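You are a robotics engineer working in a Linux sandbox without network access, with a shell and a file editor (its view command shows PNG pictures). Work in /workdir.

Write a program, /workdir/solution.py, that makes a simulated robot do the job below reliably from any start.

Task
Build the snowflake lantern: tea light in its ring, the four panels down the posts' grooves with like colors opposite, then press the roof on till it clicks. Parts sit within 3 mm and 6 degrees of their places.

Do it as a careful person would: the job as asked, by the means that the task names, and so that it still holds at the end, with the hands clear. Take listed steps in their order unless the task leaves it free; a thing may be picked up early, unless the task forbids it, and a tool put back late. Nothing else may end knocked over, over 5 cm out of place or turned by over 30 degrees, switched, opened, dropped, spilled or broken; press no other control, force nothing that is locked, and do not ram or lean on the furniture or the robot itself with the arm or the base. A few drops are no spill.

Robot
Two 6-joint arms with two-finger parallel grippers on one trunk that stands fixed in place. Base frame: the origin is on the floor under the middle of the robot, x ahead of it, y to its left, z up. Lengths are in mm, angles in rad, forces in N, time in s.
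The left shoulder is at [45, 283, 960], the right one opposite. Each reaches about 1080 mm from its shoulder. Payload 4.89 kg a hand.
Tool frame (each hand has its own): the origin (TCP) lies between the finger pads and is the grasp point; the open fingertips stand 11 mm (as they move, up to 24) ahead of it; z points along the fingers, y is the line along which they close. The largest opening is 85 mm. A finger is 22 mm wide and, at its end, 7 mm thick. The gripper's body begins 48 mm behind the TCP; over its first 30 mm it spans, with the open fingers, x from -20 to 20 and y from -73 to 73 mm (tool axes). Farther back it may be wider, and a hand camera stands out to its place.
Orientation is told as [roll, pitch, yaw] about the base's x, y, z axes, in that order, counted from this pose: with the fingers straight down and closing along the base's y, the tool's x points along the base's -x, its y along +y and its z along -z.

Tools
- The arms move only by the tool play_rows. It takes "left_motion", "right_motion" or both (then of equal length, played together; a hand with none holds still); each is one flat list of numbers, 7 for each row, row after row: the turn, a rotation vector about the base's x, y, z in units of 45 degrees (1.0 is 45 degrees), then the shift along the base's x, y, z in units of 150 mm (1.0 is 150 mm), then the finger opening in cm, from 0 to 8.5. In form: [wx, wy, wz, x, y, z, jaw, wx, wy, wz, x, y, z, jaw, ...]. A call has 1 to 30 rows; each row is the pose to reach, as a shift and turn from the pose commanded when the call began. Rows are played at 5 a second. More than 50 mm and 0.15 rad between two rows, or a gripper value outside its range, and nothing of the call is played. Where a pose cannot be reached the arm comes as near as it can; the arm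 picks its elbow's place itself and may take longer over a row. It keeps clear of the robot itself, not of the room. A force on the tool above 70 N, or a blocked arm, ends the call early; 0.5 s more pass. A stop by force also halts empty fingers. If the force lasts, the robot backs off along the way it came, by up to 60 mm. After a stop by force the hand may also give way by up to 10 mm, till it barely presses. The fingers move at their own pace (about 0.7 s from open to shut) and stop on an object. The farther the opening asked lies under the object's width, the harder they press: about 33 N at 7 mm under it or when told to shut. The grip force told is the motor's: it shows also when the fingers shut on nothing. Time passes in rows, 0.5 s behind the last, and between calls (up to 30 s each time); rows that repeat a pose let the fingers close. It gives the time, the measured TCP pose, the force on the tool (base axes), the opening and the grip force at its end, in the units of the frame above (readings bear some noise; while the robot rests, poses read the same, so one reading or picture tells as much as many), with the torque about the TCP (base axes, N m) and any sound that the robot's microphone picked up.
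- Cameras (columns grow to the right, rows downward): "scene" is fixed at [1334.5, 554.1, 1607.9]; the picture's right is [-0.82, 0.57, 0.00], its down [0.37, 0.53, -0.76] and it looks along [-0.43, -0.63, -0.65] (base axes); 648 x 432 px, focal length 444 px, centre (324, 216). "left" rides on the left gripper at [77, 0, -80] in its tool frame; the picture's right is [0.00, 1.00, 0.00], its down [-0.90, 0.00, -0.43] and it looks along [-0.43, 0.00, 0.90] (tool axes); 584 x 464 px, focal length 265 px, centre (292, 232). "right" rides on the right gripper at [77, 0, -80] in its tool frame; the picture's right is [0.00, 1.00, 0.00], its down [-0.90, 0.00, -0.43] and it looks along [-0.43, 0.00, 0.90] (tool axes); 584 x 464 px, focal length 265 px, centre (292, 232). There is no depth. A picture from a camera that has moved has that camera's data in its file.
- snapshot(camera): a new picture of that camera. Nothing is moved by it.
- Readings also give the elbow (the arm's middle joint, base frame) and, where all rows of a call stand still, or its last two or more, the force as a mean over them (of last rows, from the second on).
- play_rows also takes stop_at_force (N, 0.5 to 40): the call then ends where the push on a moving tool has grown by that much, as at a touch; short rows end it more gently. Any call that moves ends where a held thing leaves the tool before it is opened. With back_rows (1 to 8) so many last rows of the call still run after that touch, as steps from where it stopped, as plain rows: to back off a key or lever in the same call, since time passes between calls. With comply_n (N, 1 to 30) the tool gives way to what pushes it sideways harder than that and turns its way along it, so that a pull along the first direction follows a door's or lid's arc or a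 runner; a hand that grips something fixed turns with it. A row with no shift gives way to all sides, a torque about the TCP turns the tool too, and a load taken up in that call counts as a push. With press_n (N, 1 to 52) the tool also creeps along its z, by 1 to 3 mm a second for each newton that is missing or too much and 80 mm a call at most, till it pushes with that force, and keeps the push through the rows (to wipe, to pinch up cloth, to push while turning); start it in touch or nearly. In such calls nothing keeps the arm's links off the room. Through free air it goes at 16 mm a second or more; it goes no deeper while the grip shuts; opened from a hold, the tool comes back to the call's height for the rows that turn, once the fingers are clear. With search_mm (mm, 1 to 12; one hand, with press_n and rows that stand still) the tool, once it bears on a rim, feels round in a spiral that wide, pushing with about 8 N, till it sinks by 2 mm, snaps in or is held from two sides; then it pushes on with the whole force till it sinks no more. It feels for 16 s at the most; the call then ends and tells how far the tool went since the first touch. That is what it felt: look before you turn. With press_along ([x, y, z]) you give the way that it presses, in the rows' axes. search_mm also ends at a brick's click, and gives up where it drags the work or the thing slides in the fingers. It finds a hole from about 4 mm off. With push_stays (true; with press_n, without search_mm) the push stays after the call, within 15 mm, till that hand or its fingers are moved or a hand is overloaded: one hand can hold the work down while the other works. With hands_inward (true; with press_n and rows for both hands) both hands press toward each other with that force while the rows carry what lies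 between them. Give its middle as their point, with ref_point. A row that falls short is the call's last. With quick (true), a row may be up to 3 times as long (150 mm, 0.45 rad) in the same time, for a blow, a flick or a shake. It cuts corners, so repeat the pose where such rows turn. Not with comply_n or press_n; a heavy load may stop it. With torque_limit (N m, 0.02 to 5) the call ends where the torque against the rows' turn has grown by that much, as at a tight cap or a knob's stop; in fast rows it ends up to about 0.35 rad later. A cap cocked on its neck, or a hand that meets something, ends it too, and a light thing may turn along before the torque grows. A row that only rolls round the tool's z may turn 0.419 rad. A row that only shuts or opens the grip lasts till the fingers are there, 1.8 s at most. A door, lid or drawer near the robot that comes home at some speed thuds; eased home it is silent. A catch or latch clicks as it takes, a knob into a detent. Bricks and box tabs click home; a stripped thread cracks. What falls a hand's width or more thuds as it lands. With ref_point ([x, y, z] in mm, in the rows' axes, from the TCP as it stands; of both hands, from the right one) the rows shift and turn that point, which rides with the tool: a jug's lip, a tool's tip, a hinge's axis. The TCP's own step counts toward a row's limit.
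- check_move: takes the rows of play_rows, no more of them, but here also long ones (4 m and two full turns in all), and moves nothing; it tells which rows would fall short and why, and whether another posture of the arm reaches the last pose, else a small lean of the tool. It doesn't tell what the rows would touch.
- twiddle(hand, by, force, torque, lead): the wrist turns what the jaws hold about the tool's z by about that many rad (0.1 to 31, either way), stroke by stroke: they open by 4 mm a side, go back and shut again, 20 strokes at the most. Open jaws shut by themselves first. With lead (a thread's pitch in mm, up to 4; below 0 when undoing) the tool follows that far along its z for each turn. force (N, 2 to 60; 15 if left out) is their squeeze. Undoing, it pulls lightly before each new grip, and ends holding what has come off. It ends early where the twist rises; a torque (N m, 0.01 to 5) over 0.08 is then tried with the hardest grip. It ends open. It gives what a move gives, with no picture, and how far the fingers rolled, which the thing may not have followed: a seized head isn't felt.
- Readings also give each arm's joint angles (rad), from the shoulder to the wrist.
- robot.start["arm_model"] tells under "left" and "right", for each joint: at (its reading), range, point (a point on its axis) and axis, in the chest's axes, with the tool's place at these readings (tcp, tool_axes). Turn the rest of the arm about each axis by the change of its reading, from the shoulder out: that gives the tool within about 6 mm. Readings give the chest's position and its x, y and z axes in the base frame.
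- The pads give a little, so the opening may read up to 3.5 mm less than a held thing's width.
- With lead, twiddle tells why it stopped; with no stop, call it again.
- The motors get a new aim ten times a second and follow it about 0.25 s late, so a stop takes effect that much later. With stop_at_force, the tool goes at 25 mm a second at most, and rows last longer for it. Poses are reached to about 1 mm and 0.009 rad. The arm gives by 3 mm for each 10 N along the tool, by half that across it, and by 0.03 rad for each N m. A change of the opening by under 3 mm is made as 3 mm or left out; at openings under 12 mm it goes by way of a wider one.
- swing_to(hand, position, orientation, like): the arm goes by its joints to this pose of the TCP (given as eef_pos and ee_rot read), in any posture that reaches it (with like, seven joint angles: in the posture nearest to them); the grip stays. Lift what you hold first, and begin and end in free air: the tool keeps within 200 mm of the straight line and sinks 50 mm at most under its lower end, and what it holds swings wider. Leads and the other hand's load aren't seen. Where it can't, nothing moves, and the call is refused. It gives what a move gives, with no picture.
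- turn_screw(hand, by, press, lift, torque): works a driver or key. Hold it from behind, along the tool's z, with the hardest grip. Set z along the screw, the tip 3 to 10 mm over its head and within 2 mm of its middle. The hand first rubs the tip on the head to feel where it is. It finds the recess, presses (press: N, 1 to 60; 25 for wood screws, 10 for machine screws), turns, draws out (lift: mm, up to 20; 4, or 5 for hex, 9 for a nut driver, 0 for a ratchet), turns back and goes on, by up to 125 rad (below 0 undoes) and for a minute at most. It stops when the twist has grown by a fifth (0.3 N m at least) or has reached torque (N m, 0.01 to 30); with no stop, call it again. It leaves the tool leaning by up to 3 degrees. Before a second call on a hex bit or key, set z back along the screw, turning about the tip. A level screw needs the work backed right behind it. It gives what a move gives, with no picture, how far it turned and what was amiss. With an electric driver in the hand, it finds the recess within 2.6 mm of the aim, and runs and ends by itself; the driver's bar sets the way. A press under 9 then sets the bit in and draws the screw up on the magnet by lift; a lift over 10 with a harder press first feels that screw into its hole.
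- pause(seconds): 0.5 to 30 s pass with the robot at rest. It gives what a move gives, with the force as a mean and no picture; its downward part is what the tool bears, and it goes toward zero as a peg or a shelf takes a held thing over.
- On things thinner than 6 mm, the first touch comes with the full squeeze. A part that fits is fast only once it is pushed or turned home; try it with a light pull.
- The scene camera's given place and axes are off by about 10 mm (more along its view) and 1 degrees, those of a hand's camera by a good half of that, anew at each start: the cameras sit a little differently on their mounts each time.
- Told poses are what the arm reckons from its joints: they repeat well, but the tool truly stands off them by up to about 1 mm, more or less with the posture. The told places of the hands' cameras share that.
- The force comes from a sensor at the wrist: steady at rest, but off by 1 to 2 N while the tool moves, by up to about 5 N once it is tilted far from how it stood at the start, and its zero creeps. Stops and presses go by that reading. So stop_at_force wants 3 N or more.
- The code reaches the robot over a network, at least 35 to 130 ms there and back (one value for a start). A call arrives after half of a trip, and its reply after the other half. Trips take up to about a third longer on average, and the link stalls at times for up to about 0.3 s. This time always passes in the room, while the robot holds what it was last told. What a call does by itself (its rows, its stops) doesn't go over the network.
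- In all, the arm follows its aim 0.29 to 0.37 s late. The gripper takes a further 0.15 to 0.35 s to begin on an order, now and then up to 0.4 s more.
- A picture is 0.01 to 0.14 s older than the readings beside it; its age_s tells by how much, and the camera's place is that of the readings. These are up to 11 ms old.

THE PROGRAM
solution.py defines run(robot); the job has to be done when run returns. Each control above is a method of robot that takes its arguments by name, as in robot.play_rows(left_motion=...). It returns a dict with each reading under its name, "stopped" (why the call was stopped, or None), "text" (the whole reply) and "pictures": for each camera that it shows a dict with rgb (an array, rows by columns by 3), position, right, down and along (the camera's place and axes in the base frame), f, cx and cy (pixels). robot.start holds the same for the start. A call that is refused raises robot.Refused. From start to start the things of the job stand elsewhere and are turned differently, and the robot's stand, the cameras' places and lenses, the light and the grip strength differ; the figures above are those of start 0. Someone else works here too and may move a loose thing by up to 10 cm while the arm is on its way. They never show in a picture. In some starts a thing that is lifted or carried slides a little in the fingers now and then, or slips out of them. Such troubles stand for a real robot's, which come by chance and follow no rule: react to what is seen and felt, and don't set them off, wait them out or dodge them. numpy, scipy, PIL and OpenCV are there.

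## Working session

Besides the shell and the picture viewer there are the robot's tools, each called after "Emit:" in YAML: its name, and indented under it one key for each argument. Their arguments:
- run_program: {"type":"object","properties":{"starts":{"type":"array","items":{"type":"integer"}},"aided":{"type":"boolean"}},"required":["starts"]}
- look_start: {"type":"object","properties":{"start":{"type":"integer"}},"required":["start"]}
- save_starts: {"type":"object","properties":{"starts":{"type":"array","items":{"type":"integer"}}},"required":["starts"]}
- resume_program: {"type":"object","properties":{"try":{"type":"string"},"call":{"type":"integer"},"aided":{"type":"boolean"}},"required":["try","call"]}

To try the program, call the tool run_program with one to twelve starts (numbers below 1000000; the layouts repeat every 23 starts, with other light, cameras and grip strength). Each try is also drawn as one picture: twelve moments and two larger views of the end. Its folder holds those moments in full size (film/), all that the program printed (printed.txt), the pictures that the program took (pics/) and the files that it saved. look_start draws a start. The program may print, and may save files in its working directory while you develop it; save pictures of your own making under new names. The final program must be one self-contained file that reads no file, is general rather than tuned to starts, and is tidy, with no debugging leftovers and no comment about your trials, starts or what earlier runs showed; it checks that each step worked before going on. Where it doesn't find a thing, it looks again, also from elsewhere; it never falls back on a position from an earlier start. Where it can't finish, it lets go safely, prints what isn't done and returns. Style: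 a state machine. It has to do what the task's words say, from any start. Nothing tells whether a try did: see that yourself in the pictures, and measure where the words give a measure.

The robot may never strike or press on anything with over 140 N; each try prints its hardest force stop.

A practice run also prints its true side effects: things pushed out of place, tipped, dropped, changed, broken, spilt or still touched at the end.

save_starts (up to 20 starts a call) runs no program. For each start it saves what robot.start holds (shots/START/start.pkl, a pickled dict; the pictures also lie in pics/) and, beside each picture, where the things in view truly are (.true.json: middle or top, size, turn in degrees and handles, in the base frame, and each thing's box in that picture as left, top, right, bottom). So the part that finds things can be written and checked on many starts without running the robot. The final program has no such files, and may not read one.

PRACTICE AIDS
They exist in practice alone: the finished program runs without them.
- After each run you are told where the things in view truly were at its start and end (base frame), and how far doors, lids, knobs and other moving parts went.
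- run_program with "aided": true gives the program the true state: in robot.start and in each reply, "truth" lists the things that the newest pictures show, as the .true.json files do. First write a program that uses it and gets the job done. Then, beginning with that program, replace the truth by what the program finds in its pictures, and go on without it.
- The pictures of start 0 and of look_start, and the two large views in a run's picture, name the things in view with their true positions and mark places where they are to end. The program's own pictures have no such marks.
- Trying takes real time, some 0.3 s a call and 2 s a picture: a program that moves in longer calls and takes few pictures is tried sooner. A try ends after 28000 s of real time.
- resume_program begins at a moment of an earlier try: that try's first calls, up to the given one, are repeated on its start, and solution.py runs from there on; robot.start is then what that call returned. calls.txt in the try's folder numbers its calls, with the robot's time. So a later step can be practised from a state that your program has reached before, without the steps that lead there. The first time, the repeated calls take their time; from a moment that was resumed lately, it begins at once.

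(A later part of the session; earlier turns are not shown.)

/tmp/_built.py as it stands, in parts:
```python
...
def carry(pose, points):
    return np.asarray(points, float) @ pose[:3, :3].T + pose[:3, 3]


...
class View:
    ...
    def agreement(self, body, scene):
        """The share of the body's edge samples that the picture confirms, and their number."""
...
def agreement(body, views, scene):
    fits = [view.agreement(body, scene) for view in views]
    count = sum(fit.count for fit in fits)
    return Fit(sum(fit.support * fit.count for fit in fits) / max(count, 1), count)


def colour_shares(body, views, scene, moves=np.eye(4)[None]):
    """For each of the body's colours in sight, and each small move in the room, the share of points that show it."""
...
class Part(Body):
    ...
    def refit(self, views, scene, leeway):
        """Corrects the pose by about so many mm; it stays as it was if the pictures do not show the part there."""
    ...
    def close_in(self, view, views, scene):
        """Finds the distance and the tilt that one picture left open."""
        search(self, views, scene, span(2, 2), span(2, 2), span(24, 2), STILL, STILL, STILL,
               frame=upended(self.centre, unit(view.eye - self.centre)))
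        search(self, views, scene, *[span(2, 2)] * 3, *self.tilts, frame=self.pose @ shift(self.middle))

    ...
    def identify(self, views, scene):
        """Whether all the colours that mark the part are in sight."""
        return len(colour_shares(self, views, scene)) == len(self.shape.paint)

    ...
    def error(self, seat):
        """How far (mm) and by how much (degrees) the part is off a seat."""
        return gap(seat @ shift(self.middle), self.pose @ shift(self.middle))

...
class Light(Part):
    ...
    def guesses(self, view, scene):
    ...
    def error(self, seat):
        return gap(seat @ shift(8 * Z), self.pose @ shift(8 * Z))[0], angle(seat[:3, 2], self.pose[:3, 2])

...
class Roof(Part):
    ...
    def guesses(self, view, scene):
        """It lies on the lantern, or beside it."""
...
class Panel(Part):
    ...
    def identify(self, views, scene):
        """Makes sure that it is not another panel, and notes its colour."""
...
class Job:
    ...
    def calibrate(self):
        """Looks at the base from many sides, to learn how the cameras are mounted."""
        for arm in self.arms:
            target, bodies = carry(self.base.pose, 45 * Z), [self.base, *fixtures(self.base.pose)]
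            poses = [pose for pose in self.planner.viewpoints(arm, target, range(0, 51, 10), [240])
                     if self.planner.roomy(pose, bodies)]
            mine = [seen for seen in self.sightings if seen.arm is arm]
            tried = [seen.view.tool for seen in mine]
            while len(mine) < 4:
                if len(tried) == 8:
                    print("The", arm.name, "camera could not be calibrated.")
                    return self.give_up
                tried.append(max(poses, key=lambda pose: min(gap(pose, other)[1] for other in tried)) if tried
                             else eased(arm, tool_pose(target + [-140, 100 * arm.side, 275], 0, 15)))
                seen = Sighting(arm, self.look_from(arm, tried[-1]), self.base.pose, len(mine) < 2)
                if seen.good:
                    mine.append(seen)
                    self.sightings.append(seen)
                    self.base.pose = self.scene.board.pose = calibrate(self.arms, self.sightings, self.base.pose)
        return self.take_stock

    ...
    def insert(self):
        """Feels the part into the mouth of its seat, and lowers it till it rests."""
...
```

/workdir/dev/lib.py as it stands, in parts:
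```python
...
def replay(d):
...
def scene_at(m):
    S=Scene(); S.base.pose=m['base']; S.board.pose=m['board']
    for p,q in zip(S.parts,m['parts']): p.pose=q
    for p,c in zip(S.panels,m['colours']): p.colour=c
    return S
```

```bash
cd /workdir && cat > dev/t_fp.py <<'E'
import sys; sys.path.insert(0,'dev')
from lib import *
# every confirmed guess for the light in the calibration views, alone and together
rows=[]
for d in sorted(sum([glob.glob('runs/'+p) for p in sys.argv[1:]],[])):
    log,marks,views=replay(d); k,_,m=[m for m in marks if m[1]=='take_stock'][0]
    S=scene_at(m); vs=[v for v in views if v.i<k]; p=S.light; true=p.pose
    if true is None: continue
    for v in vs:
        for use in ([v],vs):
            p.pose=None; best={}
            for g in p.guesses(v,S):
                p.pose=g; p.close_in(v,use,S)
                if p.refit(use,S,3) and p.identify(use,S):
                    f=agreement(p,use,S); sh=colour_shares(p,use,S); e=p.error(true); ok=e[0]<30
                    r=(f.support**2*f.count,d[-3:],v.i,len(use),ok,f.support,f.count,sh['yellow'][0],sh['cream'][0],e[0],e[1],carry(inv(S.board.pose),p.centre).round(),p.pose)
                    if ok not in best or r[0]>best[ok][0]: best[ok]=r
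                p.pose=None
            rows+=best.values()
pickle.dump(rows,open('/tmp/fp.pkl','wb'))
for single in (1,0):
    t=np.array([r[5:11]+(r[0],) for r in rows if r[4] and (r[3]==1)==single]); print('true',single,len(t)); print(np.percentile(t,[0,2,10,50,95],axis=0))
for r in rows:
    if not r[4]: print(r[1:4],'%.0f | %.2f/%d y%.2f c%.2f tilt %.0f'%(r[0],*r[5:9],r[10]),r[11])
E
python3 dev/t_fp.py '029_*' '021_*'
```

```text
Still running in the background as job /tmp/bash_jobs.1000/7c75f9f0d951 (pid 9016).
```

```bash
cd /workdir && cat /tmp/bash_jobs.1000/7c75f9f0d951/stdout | tail -80; cat /tmp/bash_jobs.1000/7c75f9f0d951/stderr | tail; cat dev/t_fp.py; wc -l src/*
```

```text
true 1 139
[[ 0.64 23.    0.67  0.67  0.14  0.03 14.69]
 [ 0.76 35.76  0.83  0.8   0.29  0.11 27.94]
 [ 0.87 48.8   1.    0.83  0.45  0.27 38.87]
 [ 0.96 73.    1.    0.92  1.73  0.93 67.  ]
 [ 1.   90.    1.    1.   12.68  6.02 88.11]]
true 0 141
[[  0.75 329.     0.83   0.88   0.08   0.   262.72]
 [  0.75 330.8    0.83   0.88   0.08   0.05 268.94]
 [  0.8  435.     0.87   0.91   0.13   0.12 302.26]
 [  0.9  505.     1.     0.94   0.26   0.26 411.39]
 [  0.94 606.     1.     1.     0.85   0.91 489.97]]
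('143', 5, 1) 29 | 0.57/87 y1.00 c0.83 tilt 31 [ 179. -272.   20.]
('143', 5, 8) 88 | 0.57/274 y0.94 c0.77 tilt 22 [ 188. -309.   11.]
('143', 12, 1) 29 | 0.59/83 y0.67 c1.00 tilt 123 [141. 243.  36.]
('144', 14, 1) 25 | 0.59/71 y0.80 c1.00 tilt 89 [257. 296.  21.]
('145', 16, 1) 33 | 0.63/83 y0.67 c1.00 tilt 142 [145. 245.  36.]
('146', 7, 1) 16 | 0.71/31 y1.00 c1.00 tilt 11 [ -87. -183.    2.]
('147', 10, 1) 36 | 0.69/77 y0.83 c1.00 tilt 53 [ 184. -288.   12.]
('147', 10, 9) 107 | 0.62/282 y0.86 c1.00 tilt 55 [ 194. -315.    1.]
('147', 17, 1) 16 | 0.73/30 y0.83 c1.00 tilt 23 [-119.  164.    6.]
('148', 5, 1) 40 | 0.67/88 y0.67 c1.00 tilt 72 [ 176. -272.   26.]
('148', 7, 1) 30 | 0.60/83 y0.67 c0.75 tilt 67 [ 203. -394.   15.]
('148', 14, 1) 23 | 0.70/47 y0.83 c0.92 tilt 20 [-97.  65.  30.]
('149', 12, 1) 43 | 0.72/83 y0.67 c1.00 tilt 142 [141. 243.  35.]
('149', 16, 1) 32 | 0.92/38 y1.00 c0.71 tilt 4 [107.  74.   5.]
('150', 9, 1) 28 | 0.64/69 y0.67 c0.83 tilt 26 [  94. -127.   15.]
('151', 5, 1) 33 | 0.74/61 y0.83 c1.00 tilt 27 [ 185. -292.   11.]
('151', 5, 8) 98 | 0.64/244 y0.96 c0.83 tilt 5 [ 192. -313.    7.]
('152', 5, 1) 19 | 0.62/50 y1.00 c1.00 tilt 63 [-99. -82.  34.]
('152', 9, 1) 39 | 0.77/66 y1.00 c0.58 tilt 69 [ 179. -306.   11.]
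('152', 9, 8) 142 | 0.64/342 y0.62 c0.78 tilt 40 [ 186. -319.    8.]
('152', 14, 1) 25 | 0.60/70 y0.60 c1.00 tilt 73 [254. 293.  22.]
('153', 5, 1) 20 | 0.73/37 y0.83 c1.00 tilt 67 [ 121. -164.   15.]
('153', 16, 1) 26 | 0.56/84 y0.67 c1.00 tilt 124 [151. 240.  35.]
('172', 12, 1) 42 | 0.71/83 y0.67 c1.00 tilt 140 [142. 243.  37.]
('173', 9, 1) 42 | 0.85/59 y0.67 c0.83 tilt 5 [  98. -132.    8.]
('173', 14, 1) 16 | 0.58/48 y0.83 c1.00 tilt 127 [  73. -114.   29.]
('174', 2, 1) 19 | 0.67/42 y1.00 c1.00 tilt 53 [  93. -192.    4.]
('174', 9, 1) 29 | 0.59/85 y1.00 c1.00 tilt 16 [261. 284.  29.]
('176', 5, 1) 22 | 0.72/43 y1.00 c0.83 tilt 69 [ 116. -150.   19.]
('177', 12, 1) 45 | 0.73/83 y0.67 c1.00 tilt 141 [140. 241.  37.]
('178', 9, 1) 18 | 0.61/49 y0.83 c0.82 tilt 19 [  81. -119.   14.]
('179', 2, 1) 14 | 0.56/45 y0.75 c1.00 tilt 61 [131. 260.  33.]
('179', 5, 1) 33 | 0.70/69 y0.67 c0.83 tilt 143 [ 192. -292.   13.]
('179', 5, 8) 144 | 0.62/374 y0.88 c0.82 tilt 14 [ 186. -308.   13.]
('179', 12, 1) 42 | 0.71/83 y0.67 c1.00 tilt 142 [151. 250.  28.]
('180', 14, 1) 23 | 0.58/69 y1.00 c1.00 tilt 75 [255. 292.  21.]
('182', 5, 1) 32 | 0.66/74 y0.83 c1.00 tilt 26 [  7. -62.  32.]
import sys; sys.path.insert(0,'dev')
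from lib import *
# every confirmed guess for the light in the calibration views, alone and together
rows=[]
for d in sorted(sum([glob.glob('runs/'+p) for p in sys.argv[1:]],[])):
    log,marks,views=replay(d); k,_,m=[m for m in marks if m[1]=='take_stock'][0]
    S=scene_at(m); vs=[v for v in views if v.i<k]; p=S.light; true=p.pose
    if true is None: continue
    for v in vs:
        for use in ([v],vs):
            p.pose=None; best={}
            for g in p.guesses(v,S):
                p.pose=g; p.close_in(v,use,S)
                if p.refit(use,S,3) and p.identify(use,S):
                    f=agreement(p,use,S); sh=colour_shares(p,use,S); e=p.error(true); ok=e[0]<30
                    r=(f.support**2*f.count,d[-3:],v.i,len(use),ok,f.support,f.count,sh['yellow'][0],sh['cream'][0],e[0],e[1],carry(inv(S.board.pose),p.centre).round(),p.pose)
                    if ok not in best or r[0]>best[ok][0]: best[ok]=r
                p.pose=None
            rows+=best.values()
pickle.dump(rows,open('/tmp/fp.pkl','wb'))
for single in (1,0):
    t=np.array([r[5:11]+(r[0],) for r in rows if r[4] and (r[3]==1)==single]); print('true',single,len(t)); print(np.percentile(t,[0,2,10,50,95],axis=0))
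for r in rows:
    if not r[4]: print(r[1:4],'%.0f | %.2f/%d y%.2f c%.2f tilt %.0f'%(r[0],*r[5:9],r[10]),r[11])
  318 src/a_geometry.py
  237 src/b_fit.py
   70 src/c_find.py
  151 src/d_arm.py
  350 src/e_parts.py
  187 src/f_plan.py
  437 src/g_job.py
 1750 total
```

```bash
cd /workdir && diff -ru /tmp/src_036 src | head -400
```

```text
diff -ru /tmp/src_036/a_geometry.py src/a_geometry.py
--- /tmp/src_036/a_geometry.py	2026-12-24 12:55:20.815388909 +0000
+++ src/a_geometry.py	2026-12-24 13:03:47.550702484 +0000
@@ -210,14 +210,6 @@
     return Shape([box(-a, a, -b, b, low, 0), box(-170, 900, -900, 900, low - 30, low)])
 
 
-def light_shape():
-    flame = [(2.6, LIGHT_BODY + 1), (4.0, 22.0), (0.8, LIGHT_HEIGHT - 0.5)]
-    return Shape([cylinder(LIGHT_RADIUS, 0, LIGHT_BODY), np.vstack([circle(*ring, 6) for ring in flame])],
-                 [rim(LIGHT_RADIUS, LIGHT_BODY, 48), rim(LIGHT_RADIUS, 1, 40)],
-                 [((LIGHT_RADIUS, 1), (LIGHT_RADIUS, LIGHT_BODY - 1), 5), ((4.3, 24.0), (1.85, 33.0), 5)],
-                 {"yellow": np.outer((21, 23, 25, 27), Z), "cream": circle(13, 12, 12)})
-
-
 def roof_shape():
     eave, peak = square(ROOF_HALF, 9.65), square(7.0, KNOB_FOOT)
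     return Shape([np.vstack([square(ROOF_HALF, 7.0), eave, peak]), box(-50, 50, -50, 50, 0, 7.5),
@@ -228,6 +220,23 @@
                  {"yellow": np.vstack([circle(44, 12, 16), circle(28, 20, 8)])})
 
 
+class LightShape(Shape):
+    """A cream cup with a yellow flame, which the cup may hide."""
+
+    CUP = Shape([cylinder(LIGHT_RADIUS, 0, LIGHT_BODY)])
+
+    def __init__(self):
+        flame = [(2.6, LIGHT_BODY + 1), (4.0, 22.0), (0.8, LIGHT_HEIGHT - 0.5)]
+        super().__init__([self.CUP.corners, np.vstack([circle(*ring, 6) for ring in flame])],
+                         [rim(LIGHT_RADIUS, LIGHT_BODY, 48), rim(LIGHT_RADIUS, 1, 40)],
+                         [((LIGHT_RADIUS, 1), (LIGHT_RADIUS, LIGHT_BODY - 1), 5), ((4.3, 24.0), (1.85, 33.0), 5)],
+                         {"yellow": np.outer((21, 23, 25, 27, 29, 30), Z), "cream": circle(13, 12, 12)})
+
+    def painted(self, eye):
+        flame = self.paint["yellow"]
+        return {**self.paint, "yellow": flame[~self.CUP.hides(flame, eye, 1)]}
+
+
 class PanelShape(Shape):
     """A sheet in the x-z plane, standing on its origin, with a pale snowflake and a pale core."""
 
@@ -279,7 +288,7 @@
     return Shape(solids + [box(35, 100, -16, 16, -125, -80)] * with_camera)
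 
 
-BASE, BOARD, LIGHT, ROOF, PANEL = base_shape(), board_shape(), light_shape(), roof_shape(), PanelShape()
+BASE, BOARD, LIGHT, ROOF, PANEL = base_shape(), board_shape(), LightShape(), roof_shape(), PanelShape()
 RACK_BARS = Shape([box(-7, 7, -45, 45, 0, RACK_TOP) + rack for rack in RACKS])
 
 
diff -ru /tmp/src_036/b_fit.py src/b_fit.py
--- /tmp/src_036/b_fit.py	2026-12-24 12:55:20.814669138 +0000
+++ src/b_fit.py	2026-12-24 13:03:47.551685235 +0000
@@ -88,7 +88,7 @@
                  "green": (warm < -0.24) & (sunny > 0.06),
                  "yellow": (warm > 0.09) & (warm < 0.49) & (sunny > 0.34),
                  "white": (np.abs(warm) < 0.14) & (np.abs(sunny) < 0.13) & (self.brightness > 4.7),
-                 "cream": (np.abs(warm - 0.06) < 0.1) & (np.abs(sunny - 0.12) < 0.13) & (self.brightness > 4.2)}
+                 "cream": (np.abs(warm - 0.06) < 0.1) & (np.abs(sunny - 0.12) < 0.13) & (self.brightness > 3.6)}
         masks["panel"] = masks["red"] | masks["green"]
         masks["pale"] = ~masks["panel"]
         return masks
diff -ru /tmp/src_036/e_parts.py src/e_parts.py
--- /tmp/src_036/e_parts.py	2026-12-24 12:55:20.815148959 +0000
+++ src/e_parts.py	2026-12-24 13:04:43.846932180 +0000
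@@ -63,14 +63,18 @@
 
     def spot(self, views, scene):
         """Looks for the part anywhere around the board."""
-        self.pose = None
+        self.pose, scored = None, []
         for view in views:
             for pose in self.guesses(view, scene):
                 self.pose = pose
                 self.close_in(view, views, scene)
                 if self.refit(views, scene, 3) and self.identify(views, scene):
-                    return True
+                    fit = agreement(self, views, scene)
+                    scored.append((fit.support ** 2 * fit.count, self.pose))
                 self.pose = None
+            if scored:
+                self.pose = best_poses(scored, 1)[0]
+                return self.identify(views, scene)
         return False
 
     def close_in(self, view, views, scene):
@@ -144,22 +148,21 @@
     jaws, mouth, slack = Jaws(37.0, 50.0, 0.0), RING_TOP, 10.0
     all_seats = [shift(FLOOR * Z) @ quarter for quarter in QUARTERS]
     AXES = [Z] + [rotation(turn * Z)[:3, :3] @ rotation(tilt * Y)[:3, 2]
-                  for tilt, step in ((22, 60), (90, 20)) for turn in range(0, 360, step)]
+                  for tilt, step in ((22, 60), (55, 30), (90, 20), (135, 30)) for turn in range(0, 360, step)]
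 
     def __init__(self):
         super().__init__(LIGHT, "tea light")
 
     def guesses(self, view, scene):
         scored = []
-        for flame in self.patches(view, scene, 0, (2.5, 15)):
-            if view.shows("cream", flame + circle(9, -7, 12)).mean() < 0.4 or not view.sees(flame[None], scene, self):
-                continue
-            for axis in self.AXES:
-                body = Body(LIGHT, upended(flame, axis) @ shift(-self.middle))
-                score = search(body, [view], scene, span(3, 1), span(3, 1), span(20, 20), STILL, STILL, STILL,
+        flames = [flame for flame in self.patches(view, scene, 0, (2.5, 15)) if view.sees(flame[None], scene, self)]
+        for flame, axis in itertools.product(flames, self.AXES):
+            body = Body(LIGHT, upended(flame, axis) @ shift(-self.middle))
+            if view.shows("cream", carry(body.pose, LIGHT.paint["cream"])).mean() > 0.4:
+                score = search(body, [view], scene, span(5, 1), span(5, 1), span(20, 20), STILL, STILL, STILL,
                                frame=upended(flame, unit(view.eye - flame)))
                 scored.append((score, body.pose))
-        return best_poses(scored, 4)
+        return best_poses(scored, 8)
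 
     def error(self, seat):
         return gap(seat @ shift(8 * Z), self.pose @ shift(8 * Z))[0], angle(seat[:3, 2], self.pose[:3, 2])
@@ -168,10 +171,18 @@
         return self.pose @ rotation(heading((inv(self.pose) @ pose)[:3, 0]) * Z)
 
     def grips(self):
-        """The fingertips stay high enough on its wall to leave room for the ring."""
-        return [Grip(abs(lean) / 8, tool_pose([0, 0, 6.3 + 0.1 * abs(lean)], yaw, lean)
-                     @ shift(-fingertips(self.jaws.width) * Z))
-                for yaw in range(0, 360, 15) for lean in range(-10, 46, 5)]
+        """From above, the fingertips leave room for the ring. From the side, they reach past its axis."""
+        ways = [(lean, 6.3 + 0.1 * abs(lean), 0) for lean in range(-10, 46, 5)]
+        ways += [(side * lean, LIGHT_BODY / 2, 7) for lean in range(60, 136, 15) for side in (1, -1)]
+        return [Grip(abs(lean) / 8, tool_pose(height * Z, yaw, lean) @ shift((past - fingertips(self.jaws.width)) * Z))
+                for yaw in range(0, 360, 15) for lean, height, past in ways]
+
+    def rests(self, grip):
+        """Held from the side, it is put down on its rim and tips over by itself."""
+        lean = swing(grip[:3, 2], -Z)
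+        tilt = rotation(unit(lean) * max(0, norm(lean) - 45))
+        tilt = shift(-carry(tilt, LIGHT.corners)[:, 2].min() * Z) @ tilt
+        return [rest @ tilt for rest in super().rests(grip)]
 
     def seats(self, grip):
         """The fingers close toward the gaps between the posts."""
```

```bash
cd /workdir && cat src/e_parts.py
```

```text
# ---------------------------------------------------------------- the parts

Grip = namedtuple("Grip", "cost pose")
Jaws = namedtuple("Jaws", "width open shut")  # what the fingers hold, and the openings before and while they do
EDGEWISE = Jaws(2 * PANEL_HALF, 2 * PANEL_HALF + 6, 2 * PANEL_HALF - 2)
HEADROOM, HOVER = 20.0, 4.0
QUARTERS = [rotation(90 * k * Z) for k in range(4)]
GROOVES = [quarter @ shift(0, GROOVE_LINE, FLOOR) for quarter in QUARTERS]


def upended(point, direction):
    """A frame at the point with its z along the direction."""
    return shift(point) @ rotation(swing(Z, direction) if direction[2] > -0.999 else 180 * X)


class Part(Body):
    """A thing to be built in. Its pose is None while it is carried, or its place is unknown.

    Seats are told in the base's frame, rests in the board's, grips as tool poses in the part's frame.
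    Each kind has its jaws, the height of its seat's mouth, and the slack that it has for sliding in the fingers.
    """

    face = Z  # the line along which it shows best
    purity, held_doubts, held_spins = 0.5, [2, 2, 2, 1.5, 1.5, 3], STILL

    def __init__(self, shape, name):
        super().__init__(shape, None)
        self.name, self.seat = name, None
        self.last = None  # the pose that it had before its place became unknown

    @property
    def centre(self):
        return carry(self.pose, self.middle)

    @property
    def headroom(self):
        """How far over other things it is carried."""
        return max(HEADROOM, self.slack)

    def forget(self):
        self.last, self.pose = self.pose, None

    def in_sight(self, views, scene):
        return agreement(self, views, scene).count >= 20

    def confirmed(self, views, scene):
        """Whether the pictures show the part's edges and colours at its pose."""
        fit, shares = agreement(self, views, scene), colour_shares(self, views, scene)
        needed = 0.35 if shares.get("pale", 0) > 0.9 and shares.get("panel", 0) > 0.9 else 0.55
        return fit.count >= 20 and fit.support > needed and all(share > self.purity for share in shares.values())

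    def refit(self, views, scene, leeway):
        """Corrects the pose by about so many mm; it stays as it was if the pictures do not show the part there."""
        before = self.pose
        if leeway > 1:
            search(self, views, scene, *[span(leeway, 1)] * 3, STILL, STILL, STILL)
        adjust([self], views, scene, {self: doubt(leeway, 1.5 * leeway)})
        if not self.confirmed(views, scene):
            self.pose = before
        return self.pose is not before

    def spot(self, views, scene):
        """Looks for the part anywhere around the board."""
        self.pose, scored = None, []
        for view in views:
            for pose in self.guesses(view, scene):
                self.pose = pose
                self.close_in(view, views, scene)
                if self.refit(views, scene, 3) and self.identify(views, scene):
                    fit = agreement(self, views, scene)
                    scored.append((fit.support ** 2 * fit.count, self.pose))
                self.pose = None
            if scored:
                self.pose = best_poses(scored, 1)[0]
                return self.identify(views, scene)
        return False

    def close_in(self, view, views, scene):
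        """Finds the distance and the tilt that one picture left open."""
        search(self, views, scene, span(2, 2), span(2, 2), span(24, 2), STILL, STILL, STILL,
               frame=upended(self.centre, unit(view.eye - self.centre)))
        search(self, views, scene, *[span(2, 2)] * 3, *self.tilts, frame=self.pose @ shift(self.middle))

    def find_in_hand(self, views, scene, pads, hold):
        """Fits the part and the cameras to the pictures; it may have slid and turned between the pads."""
        flat = upended(carry(pads, 10 * Z), unit(Z - pads[2, 1] * pads[:3, 1]))
        flat = flat @ rotation(heading((inv(flat) @ pads)[:3, 0]) * Z)
        near = span(3, 1), STILL, span(3, 1), STILL, span(3, 1), STILL
        far = span(12, 2), STILL, span(self.slack, 2), STILL, span(21, 3), STILL
        scored = []
        for grids in ([near], [far, near]):
            self.pose = pads @ hold
            for grid in grids:
                search(self, views, scene, *grid, frame=flat)
            search(self, views, scene, *[STILL] * 5, self.held_spins)
            adjust([self], views, scene, {self: self.held_doubts}, (3, 2, 1.5))
            colours = np.prod(list(colour_shares(self, views, scene).values()))
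            scored.append((agreement(self, views, scene).support + colours - 0.05 * len(grids), self.pose))
        self.pose = best_poses(scored, 1)[0]
        doubts = {self: self.held_doubts, **{view: doubt(1, 0.2) for view in views}}
        adjust([scene.base, self], views, scene, doubts, (2.5, 2, 1.5, 1.5))
        return self.confirmed(views, scene)

    def identify(self, views, scene):
        """Whether all the colours that mark the part are in sight."""
        return len(colour_shares(self, views, scene)) == len(self.shape.paint)

    def patches(self, view, scene, height, sizes):
        """Where the yellow patches of these sizes lie, if the part stands so high over the board."""
        found = view.blobs("yellow", scene.board.pose[2, 3] + height + self.middle[2], *sizes)
        return [point for point in found if scene.includes(point)]

    def error(self, seat):
        """How far (mm) and by how much (degrees) the part is off a seat."""
        return gap(seat @ shift(self.middle), self.pose @ shift(self.middle))

    def seat_in(self, base):
        """The seat in which the part lies, or None."""
        return next((seat for seat in self.all_seats if np.less(self.error(base.pose @ seat), (3, 5)).all()), None)

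    def note_seat(self, base):
        self.seat = self.seat_in(base)

    def aligned(self, pose):
        """The part's pose, told as near to that one as its symmetry allows."""
        return self.pose

    def settled(self, hold, grip):
        """Its pose in the tool's frame, as far as the pads allow that one."""
        return hold

    def edge_grips(self):
        return []

    def seats(self, grip):
        return self.all_seats

    def rests(self, grip):
        """Where it can be put down for a new grip."""
        return [shift(x, y, 0) @ placed(seat, 0)
                for x in (-55, 0, 55) for y in (-240, -180, -120) for seat in self.seats(grip)]


class Light(Part):
    middle, tilts = np.array([0, 0, 23.0]), (span(15, 5), span(15, 5), STILL)
    jaws, mouth, slack = Jaws(37.0, 50.0, 0.0), RING_TOP, 10.0
    all_seats = [shift(FLOOR * Z) @ quarter for quarter in QUARTERS]
    AXES = [Z] + [rotation(turn * Z)[:3, :3] @ rotation(tilt * Y)[:3, 2]
                  for tilt, step in ((22, 60), (55, 30), (90, 20), (135, 30)) for turn in range(0, 360, step)]

    def __init__(self):
        super().__init__(LIGHT, "tea light")

    def guesses(self, view, scene):
        scored = []
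        flames = [flame for flame in self.patches(view, scene, 0, (2.5, 15)) if view.sees(flame[None], scene, self)]
        for flame, axis in itertools.product(flames, self.AXES):
            body = Body(LIGHT, upended(flame, axis) @ shift(-self.middle))
            if view.shows("cream", carry(body.pose, LIGHT.paint["cream"])).mean() > 0.4:
                score = search(body, [view], scene, span(5, 1), span(5, 1), span(20, 20), STILL, STILL, STILL,
                               frame=upended(flame, unit(view.eye - flame)))
                scored.append((score, body.pose))
        return best_poses(scored, 8)

    def error(self, seat):
        return gap(seat @ shift(8 * Z), self.pose @ shift(8 * Z))[0], angle(seat[:3, 2], self.pose[:3, 2])

    def aligned(self, pose):
        return self.pose @ rotation(heading((inv(self.pose) @ pose)[:3, 0]) * Z)

    def grips(self):
        """From above, the fingertips leave room for the ring. From the side, they reach past its axis."""
        ways = [(lean, 6.3 + 0.1 * abs(lean), 0) for lean in range(-10, 46, 5)]
        ways += [(side * lean, LIGHT_BODY / 2, 7) for lean in range(60, 136, 15) for side in (1, -1)]
        return [Grip(abs(lean) / 8, tool_pose(height * Z, yaw, lean) @ shift((past - fingertips(self.jaws.width)) * Z))
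                for yaw in range(0, 360, 15) for lean, height, past in ways]

    def rests(self, grip):
        """Held from the side, it is put down on its rim and tips over by itself."""
        lean = swing(grip[:3, 2], -Z)
        tilt = rotation(unit(lean) * max(0, norm(lean) - 45))
        tilt = shift(-carry(tilt, LIGHT.corners)[:, 2].min() * Z) @ tilt
        return [rest @ tilt for rest in super().rests(grip)]

    def seats(self, grip):
        """The fingers close toward the gaps between the posts."""
        return [seat @ rotation(-heading(grip[:3, 1]) * Z) for seat in self.all_seats]


class Roof(Part):
    middle, tilts = np.array([0, 0, 20.0]), (span(9, 3), span(9, 3), STILL)
    jaws, mouth, slack = Jaws(2 * KNOB_RADIUS, 36.0, 0.0), POST_TOP, 16.0
    all_seats = [shift(ROOF_SEAT * Z) @ quarter for quarter in QUARTERS]
    held_spins = span(10, 1)

    def __init__(self):
        super().__init__(ROOF, "roof")

    def guesses(self, view, scene):
        """It lies on the lantern, or beside it."""
        scored = []
        for height in (ROOF_SEAT, 0):
            for patch in self.patches(view, scene, height, (40, 170)):
                body = Body(ROOF, shift(patch - self.middle))
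                score = search(body, [view], scene, span(33, 3), span(33, 3), STILL, STILL, STILL, span(45, 3))
                if (norm((body.pose - scene.base.pose)[:2, 3]) < 80) == (height > 0):
                    scored.append((score, body.pose))
        return best_poses(scored, 2)

    def grips(self):
        return [Grip(lean / 6, tool_pose([0, 0, KNOB_FOOT + 2 + 0.15 * lean], yaw, lean)
                     @ shift(-fingertips(self.jaws.width) * Z))
                for yaw in range(0, 360, 15) for lean in range(0, 36, 5)]


class Panel(Part):
    middle, tilts = PANEL.MIDDLE, (span(12, 3), span(4, 2), span(12, 3))
    jaws, mouth, slack = Jaws(2.0, 24.0, 0.0), POST_TOP, 44.0
    all_seats = [groove @ turn for groove in GROOVES for turn in QUARTERS[::2]]
    face, purity, held_doubts = Y, 0.7, [4, 0.7, 4, 0.15, 4, 0.15]

    def __init__(self):
        super().__init__(PANEL, "panel")
        self.colour = self.groove = None

    def stand_in(self, place, views, scene):
        """Looks for the panel in a rack or a pair of grooves."""
        self.pose = place
        search(self, views, scene, span(8, 1), span(2, 1), span(2, 2), span(3, 1.5), STILL, STILL)
        if not (self.refit(views, scene, 1) and self.identify(views, scene)):
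            self.pose = None
        return self.pose is not None

    def spot(self, views, scene):
        places = [scene.board.pose @ rack for rack in IN_RACKS] + [scene.base.pose @ groove for groove in GROOVES]
        return any(self.stand_in(place, views, scene) for place in places) or super().spot(views, scene)

    def guesses(self, view, scene):
        """Distance and slant follow from the size and the squash of a snowflake in the picture."""
        sheets = binary_fill_holes(binary_dilation(view.colours["panel"], iterations=2))
        holes = binary_erosion(sheets, iterations=4) & view.colours["pale"]
        labels, count = label(binary_dilation(holes, iterations=2))
        scored = []
        for rays in (view.rays(np.argwhere(holes & (labels == k + 1))[:, ::-1]) for k in range(count)):
            if len(rays) < 150:
                continue
            sight = upended(view.eye, unit(rays.mean(0)))
            if any(norm(carry(inv(sight), other.centre)[:2]) < 20 for other in self.fellows(scene)):
                continue
            (narrow, wide), axes = np.linalg.eigh(np.cov((rays @ sight[:3, :2]).T))
            flake = sight @ shift(PANEL.FLAKE_SPREAD / np.sqrt(wide) * Z)
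            slant = np.degrees(np.arccos(np.sqrt(narrow / wide))) * np.r_[axes[:, 1], 0]
            for side in (1, -1) if scene.includes(flake[:3, 3]) else ():
                for spin in (0, 60, 120):
                    frame = flake @ rotation(side * slant) @ rotation(90 * X) @ rotation(spin * Y)
                    body = Body(PANEL, frame @ shift(-self.middle))
                    score = search(body, [view], [], *[span(2, 2)] * 3, STILL, span(30, 3), STILL, frame=frame)
                    scored.append((score, self.upright(body.pose)))
        return best_poses(scored, 6)

    def fellows(self, scene):
        return [other for other in scene.without(self) if other.shape is PANEL]

    def upright(self, pose):
        """The same place, with the higher end counted as the top."""
        return pose @ shift(self.middle) @ rotation(180 * Y * (pose[2, 2] < 0)) @ shift(-self.middle)

    def identify(self, views, scene):
        """Makes sure that it is not another panel, and notes its colour."""
        taken = any(norm(other.centre - self.centre) < 15 for other in self.fellows(scene))
        if taken or not super().identify(views, scene):
            return False
        ground = [(view, dict(view.paint(self, scene)).get("panel", np.empty((0, 3)))) for view in views]
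        self.colour = max(("red", "green"), key=lambda name: sum(view.shows(name, at).sum() for view, at in ground))
        self.name = self.colour + " panel"
        return True

    def note_seat(self, base):
        super().note_seat(base)
        if self.seat is not None:
            self.groove = int(np.argmin([gap(self.seat, groove)[0] for groove in GROOVES]))

    def settled(self, hold, grip):
        """It lies flat between the pads."""
        return twist(untwist(hold @ grip) * [1, 0, 1, 0, 1, 0]) @ inv(grip)

    def grips(self):
        """A deep grip is surer; the fingers cross the top edge near its middle."""
        return [Grip(lean / 10 + extra, shift(0, 0, PANEL_HEIGHT - depth) @ rotation(yaw * Z)
                     @ tool_pose(lean * (depth - 10) / 80 * X, 0, lean))
                for depth, extra in ((20, 0), (8, 2)) for yaw in (0, 180) for lean in range(0, 36, 5)]

    def edge_grips(self):
        """For a panel that lies: the fingertips take its long edges. Their corners reach lower than their ends."""
        grips = []
        for (lean, cost), roll in itertools.product(((20, 0), (10, 0.5), (30, 0.5), (-10, 2), (0, 4)), span(8, 4)):
            height = 11 * np.sin(np.radians(abs(lean))) - PANEL_HALF * np.sin(np.radians(abs(roll))) - 1
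            tool = rotation(roll * Y) @ tool_pose([0, 0, 0], 90, lean) @ shift(-fingertips(EDGEWISE.open) * Z)
            grips += [Grip(cost + abs(roll) + abs(along) / 20,
                           shift(self.middle) @ rotation(face * X) @ end @ shift(0, along, height) @ tool)
                      for face in (90, -90) for end in QUARTERS[::2] for along in range(-30, 31 + min(lean, 0), 10)]
        return grips

    def seats(self, grip):
        return [GROOVES[self.groove] @ turn for turn in QUARTERS[::2]]

    def rests(self, grip):
        return [rack @ turn for rack in IN_RACKS for turn in QUARTERS[::2]]


class Scene:
    """What is known of the things on the table. Iterating gives the bodies whose place is known."""

    def __init__(self):
        self.base, self.board = Body(BASE, None), Body(BOARD, None)
        self.light, self.panels, self.roof = Light(), [Panel() for _ in RACKS], Roof()
        self.parts = [self.light, *self.panels, self.roof]

    def __iter__(self):
        bodies = self.base, self.board, Body(RACK_BARS, self.board.pose), *self.parts
        return (body for body in bodies if body.pose is not None)

    def without(self, part):
        return [body for body in self if body is not part]

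    @property
    def top(self):
        return max(carry(body.pose, body.shape.corners)[:, 2].max() for body in self)

    def includes(self, point):
        """Whether the point is on or around the board."""
        return (np.abs(carry(inv(self.board.pose), point) - 50 * Z) < [*BOARD_HALF + 200, 120]).all()

    def follow_base(self, views):
        """Fits the base, with what is built in, and the cameras to the pictures; tells whether it was found."""
        base, before = self.base, self.base.pose
        for reach, step, turn in ((0, 1, 0), (8, 1, 3), (120, 3, 24)):
            search(base, views, self, span(reach, step), span(reach, step), STILL, STILL, STILL, span(turn, 3))
            doubts = {base: [3, 3, 0.1, 0.02, 0.02, 2], **{view: doubt(1, 0.2) for view in views}}
            adjust([base], views, self, doubts, (3, 2.5, 2, 1.5))
            fit = agreement(base, views, self)
            if fit.support > 0.6 and fit.count >= 30:
                for part in self.parts:
                    if part.seat is not None:
                        part.pose = base.pose @ part.seat
                return True
            base.pose = before
        return False
```

```bash
cd /workdir && cat src/g_job.py
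```

```text
# ---------------------------------------------------------------- the job

SURVEY_PLACES = [(680, 60, 1130), (680, 220, 1130), (600, -100, 1180), (760, 120, 1180)]
SEARCH_PLACES = list(itertools.product((0, -120, 120), (115, 230, 0, -115, -230), [20]))
TRIES_PER_PART = 14
NUDGES = [(0, 0), (0, 0), (0, 0), (0, 0.8), (0, -0.8), (0.8, 0), (-0.8, 0)]
ROLLS = [-0.8, 0, 0.8]  # both fingertips have to reach the ground beside a flat panel


class Job:
    """The state machine. Each state is a method that returns the next one."""

    def __init__(self, robot):
        self.rig, self.scene = Rig(robot), Scene()
        self.arms, self.base = self.rig.arms, self.scene.base
        self.planner = Planner(self.arms, self.scene)
        self.sightings = []
        self.part = self.plan = self.next_plan = None
        self.hold = None  # the part's pose in the tool's frame, while it is held
        self.origin = None  # where it was taken from
        self.sights = defaultdict(list)  # for each place, the sides from which it was searched
        self.lookouts = []  # from where the held part was watched
        self.tries, self.misses, self.pick_ups = Counter(), 0, 0

    def run(self):
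        state = self.survey
        while state:
            try:
                state = state()
            except self.rig.robot.Refused as refusal:
                print("A move was refused:", refusal)
                state = None if state == self.give_up else self.give_up
        missing = ", ".join(part.name for part in self.scene.parts if part.seat is None)
        print("Not built in: " + missing if missing else "The lantern is built.")

    # ------------------------------------------------------------ what the states share

    @property
    def arm(self):
        return self.plan.arm

    @property
    def helper(self):
        return self.rig.other(self.plan.arm)

    @property
    def holding(self):
        width, _, shut = self.plan.jaws
        return max(width - 6, shut + 1) < self.arm.opening < width + 1.5

    @property
    def load(self):
        return self.part, self.hold

    @property
    def seat(self):
        return (self.base if self.plan.final else self.scene.board).pose @ self.plan.seat

    @property
    def mouth(self):
        """How far over its seat the part begins to enter it."""
        return self.part.mouth - self.plan.seat[2, 3] if self.plan.final else self.planner.straight(self.seat) - HOVER

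    @property
    def height(self):
        """How high the held part is over its seat."""
        return (self.arm.pose @ self.hold)[2, 3] - self.seat[2, 3]

    def urgency(self, panel):
        """Stray panels come first, then those for the far grooves. One that keeps failing waits for the others."""
        stray = panel.pose is None or angle(panel.pose[:3, 2], Z) > 8
        return -(self.tries[panel] // 4), panel.pose is None, stray, (self.base.pose @ GROOVES[panel.groove])[0, 3]

    def travel(self, arm, goal, load=None):
        """Moves a hand over everything to the goal, and tells whether it arrived."""
        return not arm.move(*self.planner.route(arm, arm.pose, goal, load))

    def go_home(self, *arms):
        for arm in arms:
            if gap(arm.pose, arm.home)[0] > 20:
                self.travel(arm, arm.home)

    def look_from(self, arm, pose):
        self.go_home(self.rig.other(arm))
        arm.jaw = 85.0
        self.travel(arm, pose)
        return arm.look()

    def look_at(self, target, face, distance):
        """A picture of the target from a new side."""
        sights = self.sights[tuple(np.rint(target / 30))]
        view = self.look_from(*self.planner.vantage(self.part, target, face, distance, sights))
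        sights.append(view.eye - target)
        return view

    def over(self, margin):
        """The planned grip, drawn back between the fingers till their tips are so far over the part."""
        tool = self.part.pose @ self.plan.grip
        up = unit(Z - tool[2, 1] * tool[:3, 1])
        tips = carry(tool, hand_shape(self.plan.jaws.open).corners) @ up
        return shift(up * ((carry(self.part.pose, self.part.shape.corners) @ up).max() - tips.min() + margin)) @ tool

    def shut(self, arrived):
        """Shuts the fingers if they have arrived around the part, and tells whether they hold it."""
        self.hold, self.part.pose = inv(self.arm.pose) @ self.part.pose, None
        if arrived:
            self.arm.set_jaw(self.plan.jaws.shut)
        return self.holding

    def pinch(self):
        """Feels down around the part and takes it; tells whether it is held."""
        goal = self.part.pose @ self.plan.grip
        self.arm.move(self.over(4), step=15)
        return self.shut(not self.arm.move(goal, step=4, stop_at_force=5) and not self.arm.move(goal))

    def withdraw(self):
        """Opens the working hand and takes it straight up."""
        self.arm.set_jaw(self.plan.jaws.open)
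        top = raised(self.arm.pose, max(55, self.planner.straight(self.arm.pose @ self.hold)))
        self.arm.move(eased(self.arm, top), self.planner.aloft(self.arm, top))
        self.hold = None

    def measure(self):
        """Finds with both cameras how the part sits in the hand, as seen from the lantern."""
        part, tool, scene = self.part, self.arm.pose, self.scene
        hold = part.settled(self.hold, self.plan.grip)
        part.pose = tool @ hold
        views = [self.arm.look(), self.helper.look()]
        camera = views[0].pose
        found = scene.follow_base(views) and part.find_in_hand(views, scene, views[0].pose @ inv(camera) @ tool, hold)
        if found:
            self.hold = inv(tool) @ part.aligned(tool @ hold)
        part.pose = None
        return found

    def offset(self, goal):
        """How far aside the corners of the held part's foot are from where they would be at the goal."""
        foot = self.part.shape.corners[self.part.shape.corners[:, 2] == 0]
        return np.abs(carry(inv(goal) @ self.arm.pose @ self.hold, foot) - foot)[:, :2].max()

    def steer(self, goal):
        """Brings the held part to a pose, as closely as the arm can."""
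        for attempt in range(12):
            if self.arm.move(goal @ inv(self.hold), step=12, stop_at_force=10) or not self.holding:
                return False
            if self.offset(goal) < 0.3 + 0.03 * attempt:
                break
        return self.offset(goal) < 2

    def lower(self, height, step, force):
        """Lowers the held part to that height, and tells whether something stopped it before."""
        return self.height > height and bool(self.arm.slide((height - self.height) * Z, step, stop_at_force=force))

    def lift_out(self):
        """Raises the held part straight out of its seat, and on till it is over everything."""
        rise = max(0, self.planner.straight(self.arm.pose @ self.hold))
        if not self.arm.slide(rise * Z, step=6) or self.holding:
            self.arm.move(self.planner.aloft(self.arm, self.arm.aim, self.load))

    def note_seat(self):
        """Notes whether the part, as just seen, is built in. The roof is so only after its click."""
        if self.part is not self.scene.roof or self.rig.clicked:
            self.part.note_seat(self.base)

    def turn_back(self):
        """Lifts the held part clear, and makes the place from which it was taken its seat."""
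        self.lift_out()
        self.go_home(self.helper)
        self.plan = self.plan._replace(seat=inv(self.scene.board.pose) @ self.origin, final=False)
        self.misses = 0

    # ------------------------------------------------------------ states

    def survey(self):
        """Finds the lantern on its board."""
        for (x, y, z), arm in itertools.product(SURVEY_PLACES, self.arms):
            arm.move(tool_pose([x, y * arm.side, z], 0, 15))
            view = arm.look()
            for guess in spot_lantern(view):
                self.sightings = [Sighting(arm, view, guess, True)]
                if self.sightings[0].good:
                    self.base.pose = self.scene.board.pose = calibrate(self.arms, self.sightings, guess)
                    return self.calibrate
            arm.move(arm.home)
        print("The lantern's base was not found.")
        return self.give_up

    def calibrate(self):
        """Looks at the base from many sides, to learn how the cameras are mounted."""
        for arm in self.arms:
            target, bodies = carry(self.base.pose, 45 * Z), [self.base, *fixtures(self.base.pose)]
            poses = [pose for pose in self.planner.viewpoints(arm, target, range(0, 51, 10), [240])
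                     if self.planner.roomy(pose, bodies)]
            mine = [seen for seen in self.sightings if seen.arm is arm]
            tried = [seen.view.tool for seen in mine]
            while len(mine) < 4:
                if len(tried) == 8:
                    print("The", arm.name, "camera could not be calibrated.")
                    return self.give_up
                tried.append(max(poses, key=lambda pose: min(gap(pose, other)[1] for other in tried)) if tried
                             else eased(arm, tool_pose(target + [-140, 100 * arm.side, 275], 0, 15)))
                seen = Sighting(arm, self.look_from(arm, tried[-1]), self.base.pose, len(mine) < 2)
                if seen.good:
                    mine.append(seen)
                    self.sightings.append(seen)
                    self.base.pose = self.scene.board.pose = calibrate(self.arms, self.sightings, self.base.pose)
        return self.take_stock

    def take_stock(self):
        """Finds the parts in the pictures taken so far."""
        scene, views = self.scene, [seen.view for seen in self.sightings]
        for panel, rack in zip(scene.panels, IN_RACKS):
            panel.pose = panel.last = scene.board.pose @ rack
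        for panel in scene.panels:
            panel.stand_in(panel.pose, views, scene)
        for part in (scene.roof, scene.light):
            part.spot(views, scene)
        return self.choose

    def choose(self):
        """Takes up the next part: the light, then the panels, then the roof."""
        waiting = [part for part in self.scene.parts if part.seat is None]
        if not waiting:
            return self.finish
        unseen = [part for part in waiting if part.pose is None and not self.tries[part]]
        self.part = (unseen or waiting)[0]
        if not unseen and self.part in self.scene.panels:
            self.planner.share_grooves()
            self.part = max((panel for panel in self.scene.panels if panel.seat is None), key=self.urgency)
        self.tries[self.part] += 1
        if self.tries[self.part] > TRIES_PER_PART:
            return self.give_up
        return self.find if self.part.pose is None else self.approach

    def find(self):
        """Looks for the part where it was last, and then all over the board."""
        part, board = self.part, self.scene.board.pose
        looks = [(target, Z) for target in carry(board, SEARCH_PLACES)]
        if part.last is not None:
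            under = np.r_[carry(part.last, part.middle)[:2], board[2, 3] + part.middle[2]]
            looks.sort(key=lambda look: norm(look[0] - under))
            looks.insert(0, (under, part.last[:3, :3] @ part.face))
        for target, face in looks:
            if part.spot([self.look_at(target, face, 300)], self.scene):
                return self.inspect
        print("The", part.name, "was not found.")
        self.tries[part] += 3
        return self.choose

    def inspect(self):
        """Makes sure of the part's pose with two pictures from different sides."""
        part, scene = self.part, self.scene
        self.sights.clear()
        views = [self.look_at(part.centre, part.pose[:3, :3] @ part.face, 230) for _ in range(2)]
        leeway = 4 if part.seat_in(self.base) is None else 1
        if norm(part.centre - self.base.pose[:3, 3]) < 140:
            scene.follow_base(views)
        if part.refit(views, scene, leeway) or part.spot(views, scene):
            self.note_seat()
        return self.choose

    def approach(self):
        """Brings a hand over the part, and checks there that the part is where it was seen."""
        part, planner, before = self.part, self.planner, self.part.pose
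        self.plan = planner.plan(part, self.arms) or planner.plan(part, self.arms, False) or planner.plan_pick_up(part)
        if not self.plan:
            print("No hand can take the", part.name, "where it seems to lie.")
            part.forget()
            return self.choose
        self.go_home(self.helper)
        self.arm.jaw = self.plan.jaws.open
        self.travel(self.arm, eased(self.arm, self.over(25)))
        views = [self.arm.look()]
        found_here_again = part.last is not None and part.error(part.last)[0] < 3
        if part.in_sight(views, self.scene) and not part.refit(views, self.scene, 1) and not found_here_again:
            part.forget()
            return self.choose
        part.pose = self.origin = part.aligned(before)
        self.lookouts, self.misses = [], 0
        return self.pick_up if self.plan.jaws is EDGEWISE else self.grasp

    def grasp(self):
        """Takes the part with the planned grip."""
        self.rig.clicked = False
        return self.transport if self.pinch() else self.lost

    def pick_up(self):
        """Feels down on both sides of a lying panel, and takes it lightly by its edges."""
        self.pick_ups += 1
        goal = self.part.pose @ self.plan.grip @ rotation(ROLLS[self.pick_ups % len(ROLLS)] * X)
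        self.arm.move(self.over(4), step=15)
        self.arm.move(raised(goal, -8), step=1, stop_at_force=3)
        return self.hold_out if self.shut(self.arm.pose[2, 3] < goal[2, 3] + 2.5) else self.lost

    def hold_out(self):
        """Lifts the panel by its edges, and holds it out to the other hand."""
        self.lift_out()
        offer, plan = self.planner.plan_hand_over(self.arm, self.helper, self.part, self.hold)
        if self.holding and plan:
            self.travel(self.arm, offer, self.load)
        if not self.holding:
            return self.lost
        self.next_plan = plan
        return self.take_over if plan else self.put_back

    def take_over(self):
        """The other hand pinches the panel's upper end; only then the first one lets go."""
        part, giver, taker, giving = self.part, self.arm, self.helper, self.plan
        held = inv(giver.pose) @ part.upright(giver.pose @ self.hold)
        self.plan = self.next_plan
        for _ in range(3):
            part.pose, taker.jaw = giver.pose @ held, self.plan.jaws.open
            taker.move(self.over(25))
            if not part.find_in_hand([giver.look(), taker.look()], self.scene, giver.pose, held):
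                part.pose = giver.pose @ held
            retreat = self.over(25)
            if not taker.move(retreat, step=15) and self.pinch():
                giver.set_jaw(85.0)
                giver.move(giver.aim @ shift(-50 * Z), step=15)
                self.go_home(giver)
                return self.transport
            taker.set_jaw(self.plan.jaws.open)
            taker.move(retreat, step=15)
        self.plan, self.hold, part.pose = giving, inv(giving.grip), None
        return self.put_back

    def transport(self):
        """Lifts the part and takes it over its seat."""
        self.lift_out()
        if self.holding:
            self.travel(self.arm, self.planner.aloft(self.arm, self.seat @ self.plan.grip, self.load), self.load)
        if not self.holding:
            return self.lost
        return self.watch if self.plan.final else self.align

    def watch(self):
        """Brings the other hand to a new place from which it sees the part enter its seat."""
        self.go_home(self.helper)
        self.lookouts.append(self.planner.lookout(self.helper, self.plan, self.part, self.lookouts))
        self.helper.jaw = 85.0
        self.travel(self.helper, self.lookouts[-1])
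        return self.align

    def align(self):
        """Measures and corrects till the part is right over the mouth of its seat."""
        for _ in range(5):
            if not self.holding or (self.plan.final and not self.measure()):
                break
            seat = self.seat @ shift(*NUDGES[self.misses], 0)
            goal, entry = raised(seat, self.mouth + HOVER), raised(seat, self.planner.straight(seat))
            if self.offset(goal) < 0.7 and abs(self.height - self.mouth - HOVER) < 2:
                return self.insert
            over_posts = goal[2, 3] + 10 < entry[2, 3] < seat[2, 3] + self.height
            if (over_posts and not self.steer(entry)) or not self.steer(goal):
                break
        return self.back_off

    def insert(self):
        """Feels the part into the mouth of its seat, and lowers it till it rests."""
        touched = self.lower(max(self.mouth - 7, -3), 0.8, 4) or self.lower(5, 4, 10)
        if not touched:
            self.lower(-5, 0.8, 4)
        if not self.holding or self.height > 4.5:
            return self.back_off
        return self.press if self.part is self.scene.roof and self.plan.final else self.release

    def back_off(self):
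        """Takes the part out again for another try."""
        if not self.holding:
            return self.lost
        self.misses += 1
        if self.misses == len(NUDGES) and not self.plan.final:
            self.lower(-5, 2, 4)
            return self.release
        if self.misses == len(NUDGES):
            return self.put_back
        if self.plan.final and self.misses % 2 == 0:
            self.lift_out()
            return self.watch
        self.arm.slide(max(0, self.mouth + HOVER + 2 - self.height) * Z, step=5)
        return self.align

    def put_back(self):
        """Returns the part to where it was, to begin anew with it."""
        self.turn_back()
        return self.transport

    def press(self):
        """Presses the roof down till it clicks."""
        for force in (28, 38, 48):
            self.arm.play([self.arm.aim] * 12, press_n=force, press_along=[0, 0, -1])
            if self.rig.clicked:
                return self.release
        return self.back_off

    def release(self):
        """Lets go, and checks with both cameras that the part has stayed in its seat."""
        part = self.part
        part.pose = self.seat
        self.withdraw()
        views = [arm.look() for arm in self.arms]
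        if self.plan.final and self.scene.follow_base(views):
            part.pose = self.seat
        if part.refit(views, self.scene, 1):
            self.note_seat()
        else:
            part.forget()
        self.go_home(self.helper, self.arm)
        return self.choose

    def lost(self):
        """The hand is empty where it should hold the part."""
        self.part.pose = self.arm.pose @ self.hold
        self.part.forget()
        self.withdraw()
        self.go_home(self.helper, self.arm)
        return self.choose

    def finish(self):
        """Takes the hands clear of the lantern."""
        self.go_home(*self.arms)

    def give_up(self):
        """Puts back what is held, and takes the hands away."""
        if self.hold is not None:
            self.turn_back()
            if self.holding and self.travel(self.arm, raised(self.seat, self.mouth) @ inv(self.hold), self.load):
                self.lower(-5, 1, 4)
            self.withdraw()
        if self.base.pose is not None:
            self.go_home(*self.arms)


def run(robot):
    Job(robot).run()
```

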